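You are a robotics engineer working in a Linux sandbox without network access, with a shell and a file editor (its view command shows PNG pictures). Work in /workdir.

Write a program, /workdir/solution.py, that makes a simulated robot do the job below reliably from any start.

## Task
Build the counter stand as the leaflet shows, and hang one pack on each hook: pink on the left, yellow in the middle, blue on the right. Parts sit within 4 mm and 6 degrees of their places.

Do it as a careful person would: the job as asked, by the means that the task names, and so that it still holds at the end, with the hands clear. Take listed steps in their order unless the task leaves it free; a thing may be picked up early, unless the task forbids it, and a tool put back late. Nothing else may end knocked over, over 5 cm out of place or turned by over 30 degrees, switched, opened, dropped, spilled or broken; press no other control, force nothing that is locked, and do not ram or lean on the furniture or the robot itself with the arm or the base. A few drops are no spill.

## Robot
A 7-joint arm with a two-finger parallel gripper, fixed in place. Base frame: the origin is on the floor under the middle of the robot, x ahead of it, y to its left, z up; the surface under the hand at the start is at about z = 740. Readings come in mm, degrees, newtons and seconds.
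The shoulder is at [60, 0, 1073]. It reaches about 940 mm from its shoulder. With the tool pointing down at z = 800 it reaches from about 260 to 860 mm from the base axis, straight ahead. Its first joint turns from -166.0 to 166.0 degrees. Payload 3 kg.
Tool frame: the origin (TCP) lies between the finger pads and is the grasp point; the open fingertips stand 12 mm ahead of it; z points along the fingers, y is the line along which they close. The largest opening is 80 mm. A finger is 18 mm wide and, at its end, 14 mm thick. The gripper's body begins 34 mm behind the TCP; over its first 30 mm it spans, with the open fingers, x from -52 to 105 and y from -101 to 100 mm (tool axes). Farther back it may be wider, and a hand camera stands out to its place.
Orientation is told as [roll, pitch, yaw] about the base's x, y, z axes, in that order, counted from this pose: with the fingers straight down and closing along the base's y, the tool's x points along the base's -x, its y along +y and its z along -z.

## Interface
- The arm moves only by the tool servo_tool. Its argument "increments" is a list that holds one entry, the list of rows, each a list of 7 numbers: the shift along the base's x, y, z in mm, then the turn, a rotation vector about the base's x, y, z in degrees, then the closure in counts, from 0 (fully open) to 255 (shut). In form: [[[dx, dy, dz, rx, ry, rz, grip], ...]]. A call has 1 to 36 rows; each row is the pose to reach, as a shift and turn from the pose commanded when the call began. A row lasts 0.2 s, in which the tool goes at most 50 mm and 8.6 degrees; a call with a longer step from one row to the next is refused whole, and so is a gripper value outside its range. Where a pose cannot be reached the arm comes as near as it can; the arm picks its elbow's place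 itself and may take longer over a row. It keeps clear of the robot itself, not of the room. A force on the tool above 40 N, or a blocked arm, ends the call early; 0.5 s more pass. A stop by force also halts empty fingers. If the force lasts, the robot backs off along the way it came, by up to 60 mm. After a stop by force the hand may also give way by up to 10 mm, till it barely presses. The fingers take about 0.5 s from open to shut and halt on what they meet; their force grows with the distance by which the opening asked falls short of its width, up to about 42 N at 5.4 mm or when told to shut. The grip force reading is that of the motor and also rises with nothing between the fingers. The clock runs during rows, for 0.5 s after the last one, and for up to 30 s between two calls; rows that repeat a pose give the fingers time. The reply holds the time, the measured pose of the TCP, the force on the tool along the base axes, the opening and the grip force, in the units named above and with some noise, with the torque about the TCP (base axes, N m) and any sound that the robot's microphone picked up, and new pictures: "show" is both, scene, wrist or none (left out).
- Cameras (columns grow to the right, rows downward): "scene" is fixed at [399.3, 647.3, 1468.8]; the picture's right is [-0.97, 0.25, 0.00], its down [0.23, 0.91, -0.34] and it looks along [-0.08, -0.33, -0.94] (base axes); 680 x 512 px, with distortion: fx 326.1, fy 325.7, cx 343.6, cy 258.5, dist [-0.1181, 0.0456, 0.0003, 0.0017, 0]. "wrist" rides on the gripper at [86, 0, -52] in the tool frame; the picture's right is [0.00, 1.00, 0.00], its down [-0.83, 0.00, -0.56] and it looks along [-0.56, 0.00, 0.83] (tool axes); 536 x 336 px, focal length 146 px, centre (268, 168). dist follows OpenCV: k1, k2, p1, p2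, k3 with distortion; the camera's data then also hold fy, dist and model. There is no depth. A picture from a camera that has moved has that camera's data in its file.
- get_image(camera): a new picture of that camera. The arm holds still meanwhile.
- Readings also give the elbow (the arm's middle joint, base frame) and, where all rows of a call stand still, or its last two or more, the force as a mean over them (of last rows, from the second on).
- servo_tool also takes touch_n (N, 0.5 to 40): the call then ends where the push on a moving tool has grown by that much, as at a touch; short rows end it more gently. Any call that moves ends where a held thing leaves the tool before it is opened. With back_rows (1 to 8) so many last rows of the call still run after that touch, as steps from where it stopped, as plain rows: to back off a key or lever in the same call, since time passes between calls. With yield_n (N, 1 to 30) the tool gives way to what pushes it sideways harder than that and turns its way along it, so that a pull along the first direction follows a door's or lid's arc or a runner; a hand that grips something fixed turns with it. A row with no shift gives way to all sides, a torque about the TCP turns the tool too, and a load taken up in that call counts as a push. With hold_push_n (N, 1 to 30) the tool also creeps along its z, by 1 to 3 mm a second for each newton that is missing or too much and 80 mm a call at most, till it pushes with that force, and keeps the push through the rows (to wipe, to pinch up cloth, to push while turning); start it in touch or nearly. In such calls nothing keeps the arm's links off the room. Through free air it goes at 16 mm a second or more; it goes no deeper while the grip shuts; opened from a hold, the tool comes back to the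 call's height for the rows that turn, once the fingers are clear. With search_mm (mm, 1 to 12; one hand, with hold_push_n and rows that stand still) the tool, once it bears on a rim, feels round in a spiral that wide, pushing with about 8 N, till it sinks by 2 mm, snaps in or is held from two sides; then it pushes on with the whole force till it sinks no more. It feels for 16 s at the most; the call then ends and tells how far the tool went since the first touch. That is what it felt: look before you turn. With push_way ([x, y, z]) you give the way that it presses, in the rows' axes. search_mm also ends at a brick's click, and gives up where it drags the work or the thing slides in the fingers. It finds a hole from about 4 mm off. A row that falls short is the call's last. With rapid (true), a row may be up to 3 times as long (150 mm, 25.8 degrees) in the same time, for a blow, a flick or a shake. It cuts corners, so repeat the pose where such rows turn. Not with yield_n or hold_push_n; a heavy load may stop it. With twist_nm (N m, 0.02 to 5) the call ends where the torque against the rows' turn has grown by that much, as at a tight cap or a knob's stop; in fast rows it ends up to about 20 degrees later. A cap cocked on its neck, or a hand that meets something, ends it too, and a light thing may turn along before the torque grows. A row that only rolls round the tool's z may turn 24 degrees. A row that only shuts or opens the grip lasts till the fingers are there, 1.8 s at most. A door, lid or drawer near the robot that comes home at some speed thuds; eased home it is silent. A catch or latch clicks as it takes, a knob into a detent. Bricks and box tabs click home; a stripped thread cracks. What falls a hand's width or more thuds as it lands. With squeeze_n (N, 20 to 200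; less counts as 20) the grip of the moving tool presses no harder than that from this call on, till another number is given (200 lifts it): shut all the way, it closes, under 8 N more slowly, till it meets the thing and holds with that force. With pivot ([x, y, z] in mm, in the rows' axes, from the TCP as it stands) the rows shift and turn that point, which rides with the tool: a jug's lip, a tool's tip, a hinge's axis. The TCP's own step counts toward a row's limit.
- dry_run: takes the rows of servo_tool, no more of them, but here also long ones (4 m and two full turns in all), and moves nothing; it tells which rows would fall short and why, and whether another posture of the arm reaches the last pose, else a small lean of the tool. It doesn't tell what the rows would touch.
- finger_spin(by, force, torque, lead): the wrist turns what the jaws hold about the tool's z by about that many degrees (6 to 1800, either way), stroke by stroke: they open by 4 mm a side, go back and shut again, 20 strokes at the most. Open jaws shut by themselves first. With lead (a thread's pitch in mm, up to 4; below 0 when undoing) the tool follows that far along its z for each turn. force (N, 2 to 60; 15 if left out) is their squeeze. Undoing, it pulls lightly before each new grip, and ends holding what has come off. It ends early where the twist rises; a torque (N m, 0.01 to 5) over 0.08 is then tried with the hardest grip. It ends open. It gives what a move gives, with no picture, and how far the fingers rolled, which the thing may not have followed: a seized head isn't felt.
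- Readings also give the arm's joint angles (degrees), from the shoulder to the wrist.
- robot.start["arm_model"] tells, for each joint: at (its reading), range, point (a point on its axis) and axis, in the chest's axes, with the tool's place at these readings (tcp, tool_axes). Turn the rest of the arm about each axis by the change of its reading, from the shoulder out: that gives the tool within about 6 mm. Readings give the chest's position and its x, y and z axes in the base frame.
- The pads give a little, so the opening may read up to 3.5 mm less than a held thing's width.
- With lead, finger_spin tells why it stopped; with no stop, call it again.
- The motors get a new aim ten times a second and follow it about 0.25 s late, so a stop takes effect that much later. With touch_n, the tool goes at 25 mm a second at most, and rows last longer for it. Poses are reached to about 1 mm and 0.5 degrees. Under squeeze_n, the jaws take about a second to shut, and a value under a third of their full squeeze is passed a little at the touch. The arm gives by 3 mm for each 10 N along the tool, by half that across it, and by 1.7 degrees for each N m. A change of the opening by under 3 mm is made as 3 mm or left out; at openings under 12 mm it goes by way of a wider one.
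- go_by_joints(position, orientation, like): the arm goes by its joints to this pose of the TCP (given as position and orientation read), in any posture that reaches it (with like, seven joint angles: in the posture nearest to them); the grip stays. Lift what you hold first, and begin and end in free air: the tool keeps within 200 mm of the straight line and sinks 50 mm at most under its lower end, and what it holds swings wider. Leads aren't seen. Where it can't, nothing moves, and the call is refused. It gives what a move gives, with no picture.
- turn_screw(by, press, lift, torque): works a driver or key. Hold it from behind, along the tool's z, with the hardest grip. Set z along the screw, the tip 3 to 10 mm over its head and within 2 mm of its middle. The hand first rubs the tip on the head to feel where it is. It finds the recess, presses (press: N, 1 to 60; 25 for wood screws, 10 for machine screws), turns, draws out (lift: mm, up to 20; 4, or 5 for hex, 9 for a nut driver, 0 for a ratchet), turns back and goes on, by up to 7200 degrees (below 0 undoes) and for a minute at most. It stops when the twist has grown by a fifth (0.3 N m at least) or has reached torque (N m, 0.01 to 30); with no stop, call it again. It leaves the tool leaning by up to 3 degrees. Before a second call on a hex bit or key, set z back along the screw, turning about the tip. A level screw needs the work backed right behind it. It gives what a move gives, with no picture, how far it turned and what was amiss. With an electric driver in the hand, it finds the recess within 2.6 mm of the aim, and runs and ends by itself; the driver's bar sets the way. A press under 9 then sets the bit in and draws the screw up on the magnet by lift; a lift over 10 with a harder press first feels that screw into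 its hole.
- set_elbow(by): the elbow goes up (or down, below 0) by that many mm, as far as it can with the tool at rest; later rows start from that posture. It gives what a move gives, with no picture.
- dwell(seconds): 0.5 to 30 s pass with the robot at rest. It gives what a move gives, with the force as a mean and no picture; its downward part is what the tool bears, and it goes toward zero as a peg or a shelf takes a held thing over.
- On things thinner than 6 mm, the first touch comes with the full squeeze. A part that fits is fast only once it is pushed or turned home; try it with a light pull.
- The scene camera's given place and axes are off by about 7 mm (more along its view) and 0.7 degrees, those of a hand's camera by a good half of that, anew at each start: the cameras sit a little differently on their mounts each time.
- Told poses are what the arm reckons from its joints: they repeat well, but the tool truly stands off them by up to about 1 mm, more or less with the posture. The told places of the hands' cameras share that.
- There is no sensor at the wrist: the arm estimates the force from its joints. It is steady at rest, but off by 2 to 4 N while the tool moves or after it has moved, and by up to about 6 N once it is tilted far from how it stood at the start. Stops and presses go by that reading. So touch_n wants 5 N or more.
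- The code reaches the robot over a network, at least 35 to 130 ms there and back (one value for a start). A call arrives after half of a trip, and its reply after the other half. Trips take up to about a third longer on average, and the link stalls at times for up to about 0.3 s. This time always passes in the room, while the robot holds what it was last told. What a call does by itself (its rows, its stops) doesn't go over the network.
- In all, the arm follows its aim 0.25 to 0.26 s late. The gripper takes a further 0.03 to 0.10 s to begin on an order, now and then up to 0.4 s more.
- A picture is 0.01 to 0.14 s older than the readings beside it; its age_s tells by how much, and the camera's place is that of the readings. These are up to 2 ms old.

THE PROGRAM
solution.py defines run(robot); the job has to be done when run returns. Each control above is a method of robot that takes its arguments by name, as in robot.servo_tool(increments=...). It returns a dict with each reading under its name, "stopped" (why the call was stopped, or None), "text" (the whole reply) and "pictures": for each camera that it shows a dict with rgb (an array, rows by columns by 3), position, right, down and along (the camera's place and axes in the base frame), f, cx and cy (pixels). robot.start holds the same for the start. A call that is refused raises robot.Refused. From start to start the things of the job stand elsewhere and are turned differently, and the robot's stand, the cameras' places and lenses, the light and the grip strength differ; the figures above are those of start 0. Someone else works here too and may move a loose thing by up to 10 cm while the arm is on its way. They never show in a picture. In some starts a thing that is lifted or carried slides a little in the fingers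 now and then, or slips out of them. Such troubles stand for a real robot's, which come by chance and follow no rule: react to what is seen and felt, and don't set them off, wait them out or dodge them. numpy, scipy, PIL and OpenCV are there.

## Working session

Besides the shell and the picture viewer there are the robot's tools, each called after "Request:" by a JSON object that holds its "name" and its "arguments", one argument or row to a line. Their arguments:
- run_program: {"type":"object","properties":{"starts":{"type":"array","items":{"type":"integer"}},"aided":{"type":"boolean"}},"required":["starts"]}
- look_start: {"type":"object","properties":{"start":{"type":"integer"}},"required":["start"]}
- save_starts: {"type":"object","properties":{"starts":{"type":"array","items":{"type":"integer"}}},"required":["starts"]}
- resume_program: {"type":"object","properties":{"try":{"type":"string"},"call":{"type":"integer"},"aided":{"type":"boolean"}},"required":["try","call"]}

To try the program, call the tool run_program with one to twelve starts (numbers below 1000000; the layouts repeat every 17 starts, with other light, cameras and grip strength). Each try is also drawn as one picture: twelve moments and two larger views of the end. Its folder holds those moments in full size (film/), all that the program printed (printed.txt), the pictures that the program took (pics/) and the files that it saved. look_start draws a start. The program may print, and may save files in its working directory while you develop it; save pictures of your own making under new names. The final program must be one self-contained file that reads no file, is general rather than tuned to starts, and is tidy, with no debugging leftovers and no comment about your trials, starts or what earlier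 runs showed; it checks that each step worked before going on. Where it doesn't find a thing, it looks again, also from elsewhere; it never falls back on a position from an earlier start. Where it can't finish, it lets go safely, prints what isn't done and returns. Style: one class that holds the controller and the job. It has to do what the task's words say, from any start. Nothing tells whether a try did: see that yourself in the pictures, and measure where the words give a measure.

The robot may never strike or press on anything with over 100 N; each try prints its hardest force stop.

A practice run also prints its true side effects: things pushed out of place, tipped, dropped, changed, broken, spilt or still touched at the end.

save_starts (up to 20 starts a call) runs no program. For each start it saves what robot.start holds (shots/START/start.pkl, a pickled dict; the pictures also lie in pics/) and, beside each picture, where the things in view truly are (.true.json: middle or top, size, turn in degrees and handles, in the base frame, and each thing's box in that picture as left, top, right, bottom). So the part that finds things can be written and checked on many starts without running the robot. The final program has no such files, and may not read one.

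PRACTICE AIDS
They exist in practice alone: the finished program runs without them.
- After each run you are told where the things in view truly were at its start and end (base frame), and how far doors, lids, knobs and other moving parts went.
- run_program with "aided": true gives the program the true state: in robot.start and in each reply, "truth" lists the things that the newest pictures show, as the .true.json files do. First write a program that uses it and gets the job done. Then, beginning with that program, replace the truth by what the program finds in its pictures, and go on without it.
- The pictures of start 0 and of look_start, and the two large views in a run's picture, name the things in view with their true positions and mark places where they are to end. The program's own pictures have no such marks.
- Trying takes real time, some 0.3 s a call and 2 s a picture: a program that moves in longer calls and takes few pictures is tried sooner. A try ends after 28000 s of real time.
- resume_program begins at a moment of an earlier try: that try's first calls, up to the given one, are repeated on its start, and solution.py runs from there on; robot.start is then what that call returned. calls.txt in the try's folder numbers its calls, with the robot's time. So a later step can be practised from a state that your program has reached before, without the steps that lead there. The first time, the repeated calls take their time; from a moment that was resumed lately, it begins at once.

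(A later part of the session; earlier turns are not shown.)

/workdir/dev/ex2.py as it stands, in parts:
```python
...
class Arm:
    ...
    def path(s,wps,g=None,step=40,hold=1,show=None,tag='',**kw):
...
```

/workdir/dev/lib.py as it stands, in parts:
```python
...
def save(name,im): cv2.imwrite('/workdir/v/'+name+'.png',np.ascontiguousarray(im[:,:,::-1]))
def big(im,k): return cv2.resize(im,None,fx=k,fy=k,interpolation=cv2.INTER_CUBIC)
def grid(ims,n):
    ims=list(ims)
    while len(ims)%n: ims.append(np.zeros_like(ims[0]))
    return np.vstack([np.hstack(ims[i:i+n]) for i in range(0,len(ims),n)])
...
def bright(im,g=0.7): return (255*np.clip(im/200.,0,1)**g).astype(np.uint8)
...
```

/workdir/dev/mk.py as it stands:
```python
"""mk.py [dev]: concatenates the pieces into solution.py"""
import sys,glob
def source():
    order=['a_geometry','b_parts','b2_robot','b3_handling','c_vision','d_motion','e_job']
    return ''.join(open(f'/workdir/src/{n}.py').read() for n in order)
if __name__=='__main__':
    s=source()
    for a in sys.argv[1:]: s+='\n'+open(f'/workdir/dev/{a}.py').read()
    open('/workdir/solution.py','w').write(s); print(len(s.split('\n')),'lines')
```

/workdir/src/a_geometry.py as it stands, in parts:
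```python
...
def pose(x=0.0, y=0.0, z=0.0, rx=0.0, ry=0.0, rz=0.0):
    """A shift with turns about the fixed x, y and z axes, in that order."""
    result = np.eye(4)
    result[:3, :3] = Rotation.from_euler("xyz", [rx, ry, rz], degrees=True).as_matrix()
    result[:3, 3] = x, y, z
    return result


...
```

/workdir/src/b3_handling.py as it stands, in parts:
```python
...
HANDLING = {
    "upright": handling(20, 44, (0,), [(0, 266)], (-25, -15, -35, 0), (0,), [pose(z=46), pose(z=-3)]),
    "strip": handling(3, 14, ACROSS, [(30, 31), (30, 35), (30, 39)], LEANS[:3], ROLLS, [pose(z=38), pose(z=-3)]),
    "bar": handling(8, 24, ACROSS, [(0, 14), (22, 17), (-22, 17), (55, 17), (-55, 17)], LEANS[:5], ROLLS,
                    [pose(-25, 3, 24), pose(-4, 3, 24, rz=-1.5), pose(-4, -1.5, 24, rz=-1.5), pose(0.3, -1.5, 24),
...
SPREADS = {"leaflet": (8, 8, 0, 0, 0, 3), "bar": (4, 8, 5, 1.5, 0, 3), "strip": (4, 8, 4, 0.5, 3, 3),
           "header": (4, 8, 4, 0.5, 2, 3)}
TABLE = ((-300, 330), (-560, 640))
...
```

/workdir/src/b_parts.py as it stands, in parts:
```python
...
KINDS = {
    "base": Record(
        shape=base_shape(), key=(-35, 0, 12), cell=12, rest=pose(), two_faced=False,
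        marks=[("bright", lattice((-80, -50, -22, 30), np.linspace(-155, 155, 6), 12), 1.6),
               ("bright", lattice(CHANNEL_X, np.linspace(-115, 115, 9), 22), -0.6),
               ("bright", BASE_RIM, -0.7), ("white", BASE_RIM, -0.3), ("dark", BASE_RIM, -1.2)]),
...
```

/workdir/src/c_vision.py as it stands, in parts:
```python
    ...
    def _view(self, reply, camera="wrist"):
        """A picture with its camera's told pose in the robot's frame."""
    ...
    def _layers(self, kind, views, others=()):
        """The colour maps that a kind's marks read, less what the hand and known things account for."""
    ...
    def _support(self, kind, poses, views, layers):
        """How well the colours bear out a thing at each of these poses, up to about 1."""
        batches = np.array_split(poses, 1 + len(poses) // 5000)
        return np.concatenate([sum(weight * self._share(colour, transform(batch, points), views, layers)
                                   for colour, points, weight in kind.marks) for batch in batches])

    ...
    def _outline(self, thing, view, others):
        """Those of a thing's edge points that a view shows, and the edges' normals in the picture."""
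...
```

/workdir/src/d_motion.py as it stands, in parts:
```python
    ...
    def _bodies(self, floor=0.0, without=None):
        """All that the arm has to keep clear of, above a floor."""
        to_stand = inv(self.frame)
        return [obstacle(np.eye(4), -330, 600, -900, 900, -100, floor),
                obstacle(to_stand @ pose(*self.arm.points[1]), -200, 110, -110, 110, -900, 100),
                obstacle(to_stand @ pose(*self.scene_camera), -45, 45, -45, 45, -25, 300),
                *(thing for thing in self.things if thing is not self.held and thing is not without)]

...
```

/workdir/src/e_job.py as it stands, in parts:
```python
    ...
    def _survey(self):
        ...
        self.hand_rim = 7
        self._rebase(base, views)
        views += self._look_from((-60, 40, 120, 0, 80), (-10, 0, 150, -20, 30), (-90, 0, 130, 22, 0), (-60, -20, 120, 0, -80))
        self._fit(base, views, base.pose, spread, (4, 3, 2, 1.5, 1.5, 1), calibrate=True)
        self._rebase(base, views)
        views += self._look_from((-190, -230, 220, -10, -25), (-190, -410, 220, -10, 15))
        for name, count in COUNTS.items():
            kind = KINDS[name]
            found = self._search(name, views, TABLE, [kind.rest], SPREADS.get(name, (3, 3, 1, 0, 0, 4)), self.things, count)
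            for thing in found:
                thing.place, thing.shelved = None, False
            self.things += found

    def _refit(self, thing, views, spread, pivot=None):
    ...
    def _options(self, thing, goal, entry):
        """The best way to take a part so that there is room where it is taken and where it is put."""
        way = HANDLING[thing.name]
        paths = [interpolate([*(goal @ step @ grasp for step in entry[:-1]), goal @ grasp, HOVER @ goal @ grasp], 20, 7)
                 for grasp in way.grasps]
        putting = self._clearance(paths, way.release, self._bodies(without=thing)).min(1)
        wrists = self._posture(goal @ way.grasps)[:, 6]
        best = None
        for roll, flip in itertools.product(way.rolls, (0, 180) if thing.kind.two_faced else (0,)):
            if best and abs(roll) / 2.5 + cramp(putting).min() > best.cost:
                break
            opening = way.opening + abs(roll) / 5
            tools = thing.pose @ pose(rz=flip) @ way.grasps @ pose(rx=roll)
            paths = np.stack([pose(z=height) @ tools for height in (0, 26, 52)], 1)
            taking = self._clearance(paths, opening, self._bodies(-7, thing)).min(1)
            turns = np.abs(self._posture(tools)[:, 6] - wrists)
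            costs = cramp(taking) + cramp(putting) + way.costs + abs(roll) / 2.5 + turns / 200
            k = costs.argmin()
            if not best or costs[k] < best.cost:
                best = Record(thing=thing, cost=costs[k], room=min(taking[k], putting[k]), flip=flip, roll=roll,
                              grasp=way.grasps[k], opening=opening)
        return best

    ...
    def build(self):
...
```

```bash
cd /workdir; cat dev/fake.py | head -90; python3 - <<'E'
import pickle
t=pickle.load(open('/workdir/runs/012_start9/tape.pkl','rb'))
print(t[68][2]['text']); print(t[67][2].keys()); print(t[67][2]['truth'][:2]); print(t[27][2]['text'])
E
```

```text
"""kinematic stand-in for the robot, vision stubbed by the survey's findings"""
import sys,time,pickle,os; sys.path.insert(0,'/workdir/dev')
from lib import survey,SURV
from mk import source
exec(source())
np.set_printoptions(precision=1,suppress=True,linewidth=170)
def show(T): return np.r_[T[:3,3],Rotation.from_matrix(T[:3,:3]).as_euler('xyz',degrees=True)]
class Fake:
    def __init__(s,i):
        s.d=survey(i); s.start=s.d['L'][0]; s.r=dict(s.start); s.rows=0; s.calls=0; s.pics=0; s.elb=0; s.minclear=20; s.maxq3=0
    def _set(s,q,T):
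        b=s.b; P=b._chain(q[None])[1][0,3]; R=b.frame@T@DOWN
        s.r=dict(s.r); s.r.update({'joint angles':q.tolist(),'position':R[:3,3].tolist(),'orientation':Rotation.from_matrix(R[:3,:3]).as_euler('xyz',degrees=True).tolist(),'elbow':transform(b.frame,P[None])[0].tolist(),'stopped':None})
        return s.r
    def servo_tool(s,increments,**k):
        b=s.b; rows=np.array(increments[0]); s.rows+=len(rows)+2.5; s.calls+=1
        st=np.diff(np.vstack([np.zeros(7),rows]),axis=0); assert len(rows)<=36 and norm(st[:,:3],axis=1).max()<50 and norm(st[:,3:6],axis=1).max()<14,st
        T=inv(b.frame)@moved(b._tool_in_robot(s.r),rows[:,:6]); path=interpolate([b.tool,*T],15,4)
        q,_,f=b._follow(path[None],np.array([s.r['joint angles']]))
        if f.min()<0: print('   FAULT',q[0,f[0].argmin()])
        o=80*(1-rows[-1,6]/255)
        s.maxq3=max(s.maxq3,abs(q[0,:,2]).max())
        if b.held: o=b.held_width
        elif o==0: o=s.width
        s.r['opening']=o
        return s._set(q[0,-1],T[-1])
    def set_elbow(s,by):
        s.elb+=1; s.calls+=1; s.rows+=7; return s._set(s.b._posture(s.b.tool[None])[0],s.b.tool)
    def get_image(s,camera): s.pics+=1; return s.start
def truth(i):
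    th=[]
    def add(n,p): th.append(Record(name=n,kind=KINDS[n],shape=KINDS[n].shape,pose=p,views=[],place=None,shelved=False,score=1))
    add('base',np.eye(4))
    for y in (-250,-330): add('upright',pose(65,y,8))
    for k in range(6): add('hook',pose(-10.5,-225-40*k,39.5,ry=-2))
    for x,cs in ((-189,('blue','pink','yellow')),(-131,('yellow','blue','pink'))):
        for k,c in enumerate(cs): add(c,pose(x,-240-80*k,8))
    for n,p in pickle.load(open('/workdir/dev/loose.pkl','rb'))[i]: add(n,p)
    return th
class B(StandBuilder):
    verbose=False
    def _survey(s):
        d=s.robot.d; s.frame=pose(*d['O'],rz=d['yaw']); s.things=truth(s.i)
        s._look_from((-170, -330, 345, 0, 0), (-150, -110, 345, 0, -40), (-130, 130, 345, 0, 40), (-150, 390, 345, 0, 0),(-60, 40, 120, 0, 80), (-10, 0, 150, -20, 30), (-90, 0, 130, 22, 0), (-60, -20, 120, 0, -80),(-190, -230, 220, -10, -25), (-190, -410, 220, -10, 15))
        s.log=['views %d'%s.robot.pics]
    def _photo(s): s.robot.pics+=1
    def _refit(s,*a,**k): return 1
    def _take(s,o):
        name=o.thing.name; s.robot.width=HANDLING[name].width
        a=show(o.grasp@DOWN); s.log.append('%s%s%s%s:%.0f'%(name[:2],'/%d'%round(a[4]) if abs(a[4])>1 and name!='upright' else '','r%d'%o.roll if o.roll else '','o%d'%abs(a[1]) if name=='bar' and abs(a[1])>1 else '',o.room))
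        if s.verbose: print(name,show(o.thing.pose),a,o.room,o.roll,o.flip)
        super()._take(o)
    def _plan(s,goal):
        c=super()._plan(goal)
        if c is None: print('   NO WAY',show(s.tool@DOWN),show(goal@DOWN),s.held and s.held.name,np.array(s.reply['joint angles']),s._posture(goal[None])); return c
        g=s._clearance([interpolate([s.tool,*c],8,3)],max(s.opening,s.reply['opening']),s._bodies(CLUTTER),s.reply['joint angles'],s.held)[0]
        if s.verbose: print('    ',[tuple(p[:3,3].round().astype(int).tolist()) for p in c],g.min().round(1),g[0].round(),g[-1].round())
        if g.min()<min(g[0],g[-1],8)-1: s.log.append('!%.0f'%g.min())
        return c
if __name__=='__main__':
    for i in [int(a) for a in sys.argv[1:]] or SURV:
        r=Fake(i); b=B(r); r.b=b; b.i=i; b.verbose=len(sys.argv)==2; t=time.time()
        try: b.build()
        except RuntimeError as e: print('ERR',e)
        print(i,' '.join(getattr(b,'log',[])),'| rows %.0fs calls %d pics %d elbow %d q3 %.0f cpu %.0f'%(r.rows*.2,r.calls,r.pics,r.elb,r.maxq3,time.time()-t))
clock: 137.6
position: [315.1, 534.0, 759.5]
orientation: [-2.9, -0.1, -136.5]
ft_force: [1.2, -0.7, 1.6]
ft_torque: [0.05, 0.1, 0.01]
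opening: 24.3
finger_force: 0.0
joint angles: [52.3, 38.2, 11.0, 116.3, -9.3, 25.5, -154.2]
elbow: [206.1, 215.1, 1271.1]
joints allow a turn about the tool's z of: [320.0, -80.0]
chest position: [0.0, 0.0, 1072.9]
chest axes: [[1.0, 0.0, 0.0], [0.0, 1.0, 0.0], [0.0, 0.0, 1.0]]
stops so far: 1, the hardest at 40 N
stopped in row 12: the force on the tool passed its limit at 40 N (the readings are from after the stop); the commanded pose is now the measured one
dict_keys(['stopped', 'text', 'taken', 'truth', 'pictures'])
[{'name': 'stand upright', 'centre': [456.0, 583.0, 896.0], 'size': [20.0, 29.0, 285.0], 'yaw': -45.0, 'tilt': 0, 'foot_top_z': [754.0, 1039.0]}, {'name': 'stand upright', 'centre': [654.0, 385.0, 896.0], 'size': [20.0, 29.0, 285.0], 'yaw': -45.0, 'tilt': 0, 'foot_top_z': [754.0, 1039.0]}]
clock: 53.9
position: [782.7, 358.9, 1012.9]
orientation: [0.1, -24.7, 46.8]
ft_force: [1.3, 1.3, 2.1]
mean force: [1.26, 1.29, 2.08]
ft_torque: [-0.17, 0.14, 0.13]
opening: 19.9
finger_force: 22.4
joint angles: [29.4, 39.8, -5.7, 76.3, 18.6, 42.2, -32.5]
elbow: [295.0, 122.9, 1263.0]
joints allow a turn about the tool's z of: [160.0, -200.0]
chest position: [0.0, 0.0, 1072.9]
chest axes: [[1.0, 0.0, 0.0], [0.0, 1.0, 0.0], [0.0, 0.0, 1.0]]
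```

```bash
cd /workdir/dev; cat > replay.py <<'E'
"""Replays a tape offline: replies are given in order; stops when the calls differ in kind."""
import sys,time,pickle,glob; sys.path.insert(0,'/workdir/dev')
from mk import source
import lib
exec(source())
np.set_printoptions(precision=1,suppress=True,linewidth=190)
def show(T): return np.r_[T[:3,3],Rotation.from_matrix(T[:3,:3]).as_euler('xyz',degrees=True)]
class End(Exception): pass
def unpack(r):
    r=dict(r)
    if r.get('pictures'): r['pictures']={c:dict(p,rgb=cv2.imdecode(np.frombuffer(p['rgb'],np.uint8),1)) for c,p in r['pictures'].items()}
    return r
def tape(run,start): return pickle.load(open(glob.glob(f'/workdir/runs/{run:03d}_start{start}/tape.pkl')[0],'rb'))
class Replay:
    Refused=KeyError
    def __init__(s,t,stop=10**9): s.t,s.n,s.stop=t,0,stop; s.start=unpack(t[0][2])
    def __getattr__(s,name):
        def call(**k):
            if s.n+1>=min(len(s.t),s.stop+1) or s.t[s.n+1][0]!=name: raise End(s.n)
            s.n+=1; return unpack(s.t[s.n][2])
        return call
def upto(run,start,stop,cls=None):
    r=Replay(tape(run,start),stop); b=(cls or StandBuilder)(r)
    try: b.build()
    except End as e: pass
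    return b
def view_at(b,n):
    """the wrist view of call n, in b's frame"""
    t=b.robot.t; keep=b.reply
    b.reply=next(t[k][2] for k in range(n,-1,-1) if 'position' in t[k][2])
    v=b._view(unpack(t[n][2])); b.reply=keep; return v
def draw(b,v,things=None,k=2,flip=True):
    im=np.ascontiguousarray(lib.big(lib.bright(v.rgb),k))
    things=b.things if things is None else things
    for th in things:
        idx,px,nr=b._outline(th,v,[o for o in things if o is not th])
        for p in px: cv2.circle(im,tuple(np.round((p+0.5)*k-0.5).astype(int).tolist()),1,(255,0,0) if th.name not in('bar','pink') else (0,0,255),-1)
    return np.ascontiguousarray(im[::-1,::-1]) if flip and v.on_hand else im
E
cat > r1.py <<'E'
from replay import *
class B(StandBuilder):
    def _search(s,name,views,*a,**k):
        s.V=views; return super()._search(name,views,*a,**k)
b=upto(12,9,23,B)
V=b.V; kind=KINDS['bar']
L=b._layers(kind,V,[])
lib.save('a',lib.grid([np.repeat((np.clip(l['orange'],0,1)*255).astype(np.uint8)[::-1,::-1,None],3,2) for l in L[:6]],3))
for y in (500,505,510,513,516,520): print(y,b._support(kind,np.array([pose(x,y,0,rz=a) for x in (-105,) for a in (84,87,90,93,96)]),V,L).round(2).tolist())
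E
OMP_NUM_THREADS=1 python3 r1.py
```

```text
500 [0.09, 0.15, 0.04, -0.05, -0.0]
505 [0.07, 0.15, 0.18, 0.1, 0.16]
510 [0.07, 0.1, 0.27, 0.41, 0.34]
513 [0.08, 0.14, 0.28, 0.53, 0.4]
516 [0.07, 0.12, 0.26, 0.47, 0.34]
520 [0.08, 0.12, 0.24, 0.17, 0.19]
```

View /workdir/v/a.png

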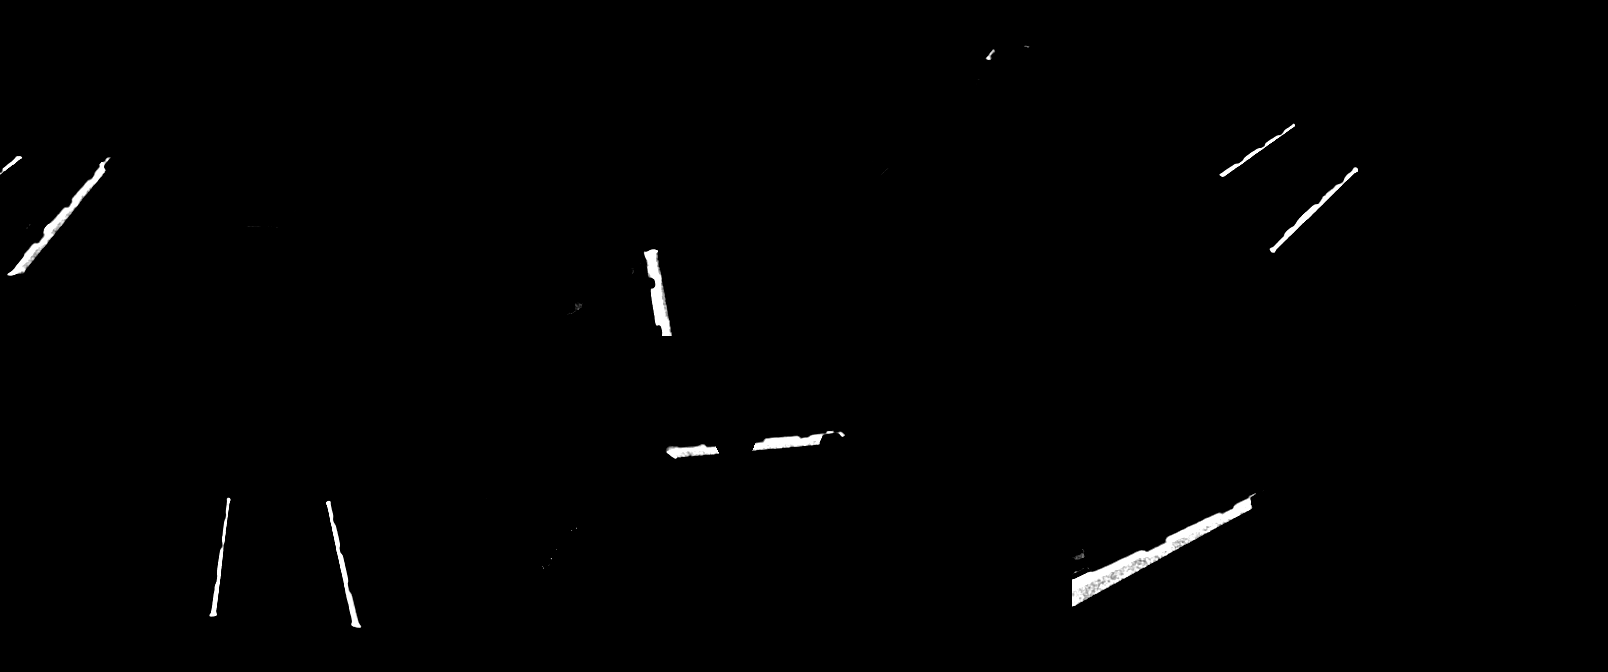

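```bash
cd /workdir/src; python3 - <<'E'
import re
def sub(f,a,b):
    s=open(f).read(); assert s.count(a)==1,(f,a,s.count(a)); open(f,'w').write(s.replace(a,b))
sub('b3_handling.py','[(0, 14), (22, 17), (-22, 17), (55, 17), (-55, 17)]','[(0, 14), *itertools.product((22, -22, 55, -55), (17, 23.5))]')
sub('b3_handling.py','[pose(z=46), pose(z=-3)]','[pose(z=46), pose(z=-4.5)]')
sub('e_job.py','self._bodies(-7, thing)','self._bodies(1.5, thing)')
sub('e_job.py','''            found = self._search(name, views, TABLE, [kind.rest], SPREADS.get(name, (3, 3, 1, 0, 0, 4)), self.things, count)
            for thing in found:
                thing.place, thing.shelved = None, False
            self.things += found
''','''            for _ in range(count):
                found = self._search(name, views, TABLE, [kind.rest], SPREADS.get(name, (3, 3, 1, 0, 0, 4)), self.things, count)
                found = [thing for thing in found if thing.score > 0.42]
                for thing in found:
                    thing.place, thing.shelved = None, False
                self.things += found
                count -= len(found)
                if not count or not found:
                    break
''')
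E
cd ../dev; cat > r1.py <<'E'
from replay import *
class B(StandBuilder):
    def _survey(s):
        super()._survey(); raise End
for st in (9,4,0):
    b=upto(12,st,99,B); print(st,[(t.name,round(t.score,2)) for t in b.things if t.name in('bar','upright')])
E
OMP_NUM_THREADS=1 python3 r1.py & OMP_NUM_THREADS=1 python3 fake.py 9 0 12 14 | cut -c1-400; wait; python3 mk.py log
```

```text
9 [('bar', np.float64(0.76)), ('bar', np.float64(0.44)), ('upright', np.float64(0.67)), ('upright', np.float64(0.64))]
4 [('bar', np.float64(0.78)), ('bar', np.float64(0.77)), ('upright', np.float64(0.61)), ('upright', np.float64(0.57))]
0 [('bar', np.float64(0.78)), ('bar', np.float64(0.74)), ('upright', np.float64(0.63)), ('upright', np.float64(0.61))]
9 views 10 up:14 up:17 st:7 bao22:9 ho/-16:7 ho/-16:7 ho:9 bl:2 pi:2 ye:2 bao22:10 ho/-6:9 ho/16:8 ho/36:7 bl:2 pi:2 ye:2 he:20 | rows 533s calls 235 pics 71 elbow 15 q3 50 cpu 19
0 views 10 up:14 up:18 st:8 ba:9 ho/-16:7 ho/-16:7 ho:9 bl:2 pi:2 ye:2 bar11o22:13 ho/-6:9 ho/-19:8 ho/36:7 bl:2 pi:2 ye:2 he:20 | rows 522s calls 228 pics 71 elbow 8 q3 44 cpu 20
12 views 10 bao55:3 up:14 up:14 st:6 bao22:7 ho/-16:7 ho/-16:7 ho:9 bl:2 pi:2 ye:2 bar-11o22:10 ho/-6:9 ho/-16:8 ho/36:7 bl:2 pi:2 ye:2 he:20 | rows 550s calls 240 pics 74 elbow 11 q3 46 cpu 21
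14 views 10 up:14 up:17 str17:-2 ba/-12o55:8 ho/-16:7 ho/-16:7 ho/12:8 bl:2 pi:2 ye:2 bar-11o22:11 ho/-6:9 ho/-6:9 ho/36:7 bl:2 pi:2 ye:2 he:20 | rows 530s calls 229 pics 71 elbow 11 q3 41 cpu 22
1124 lines
```

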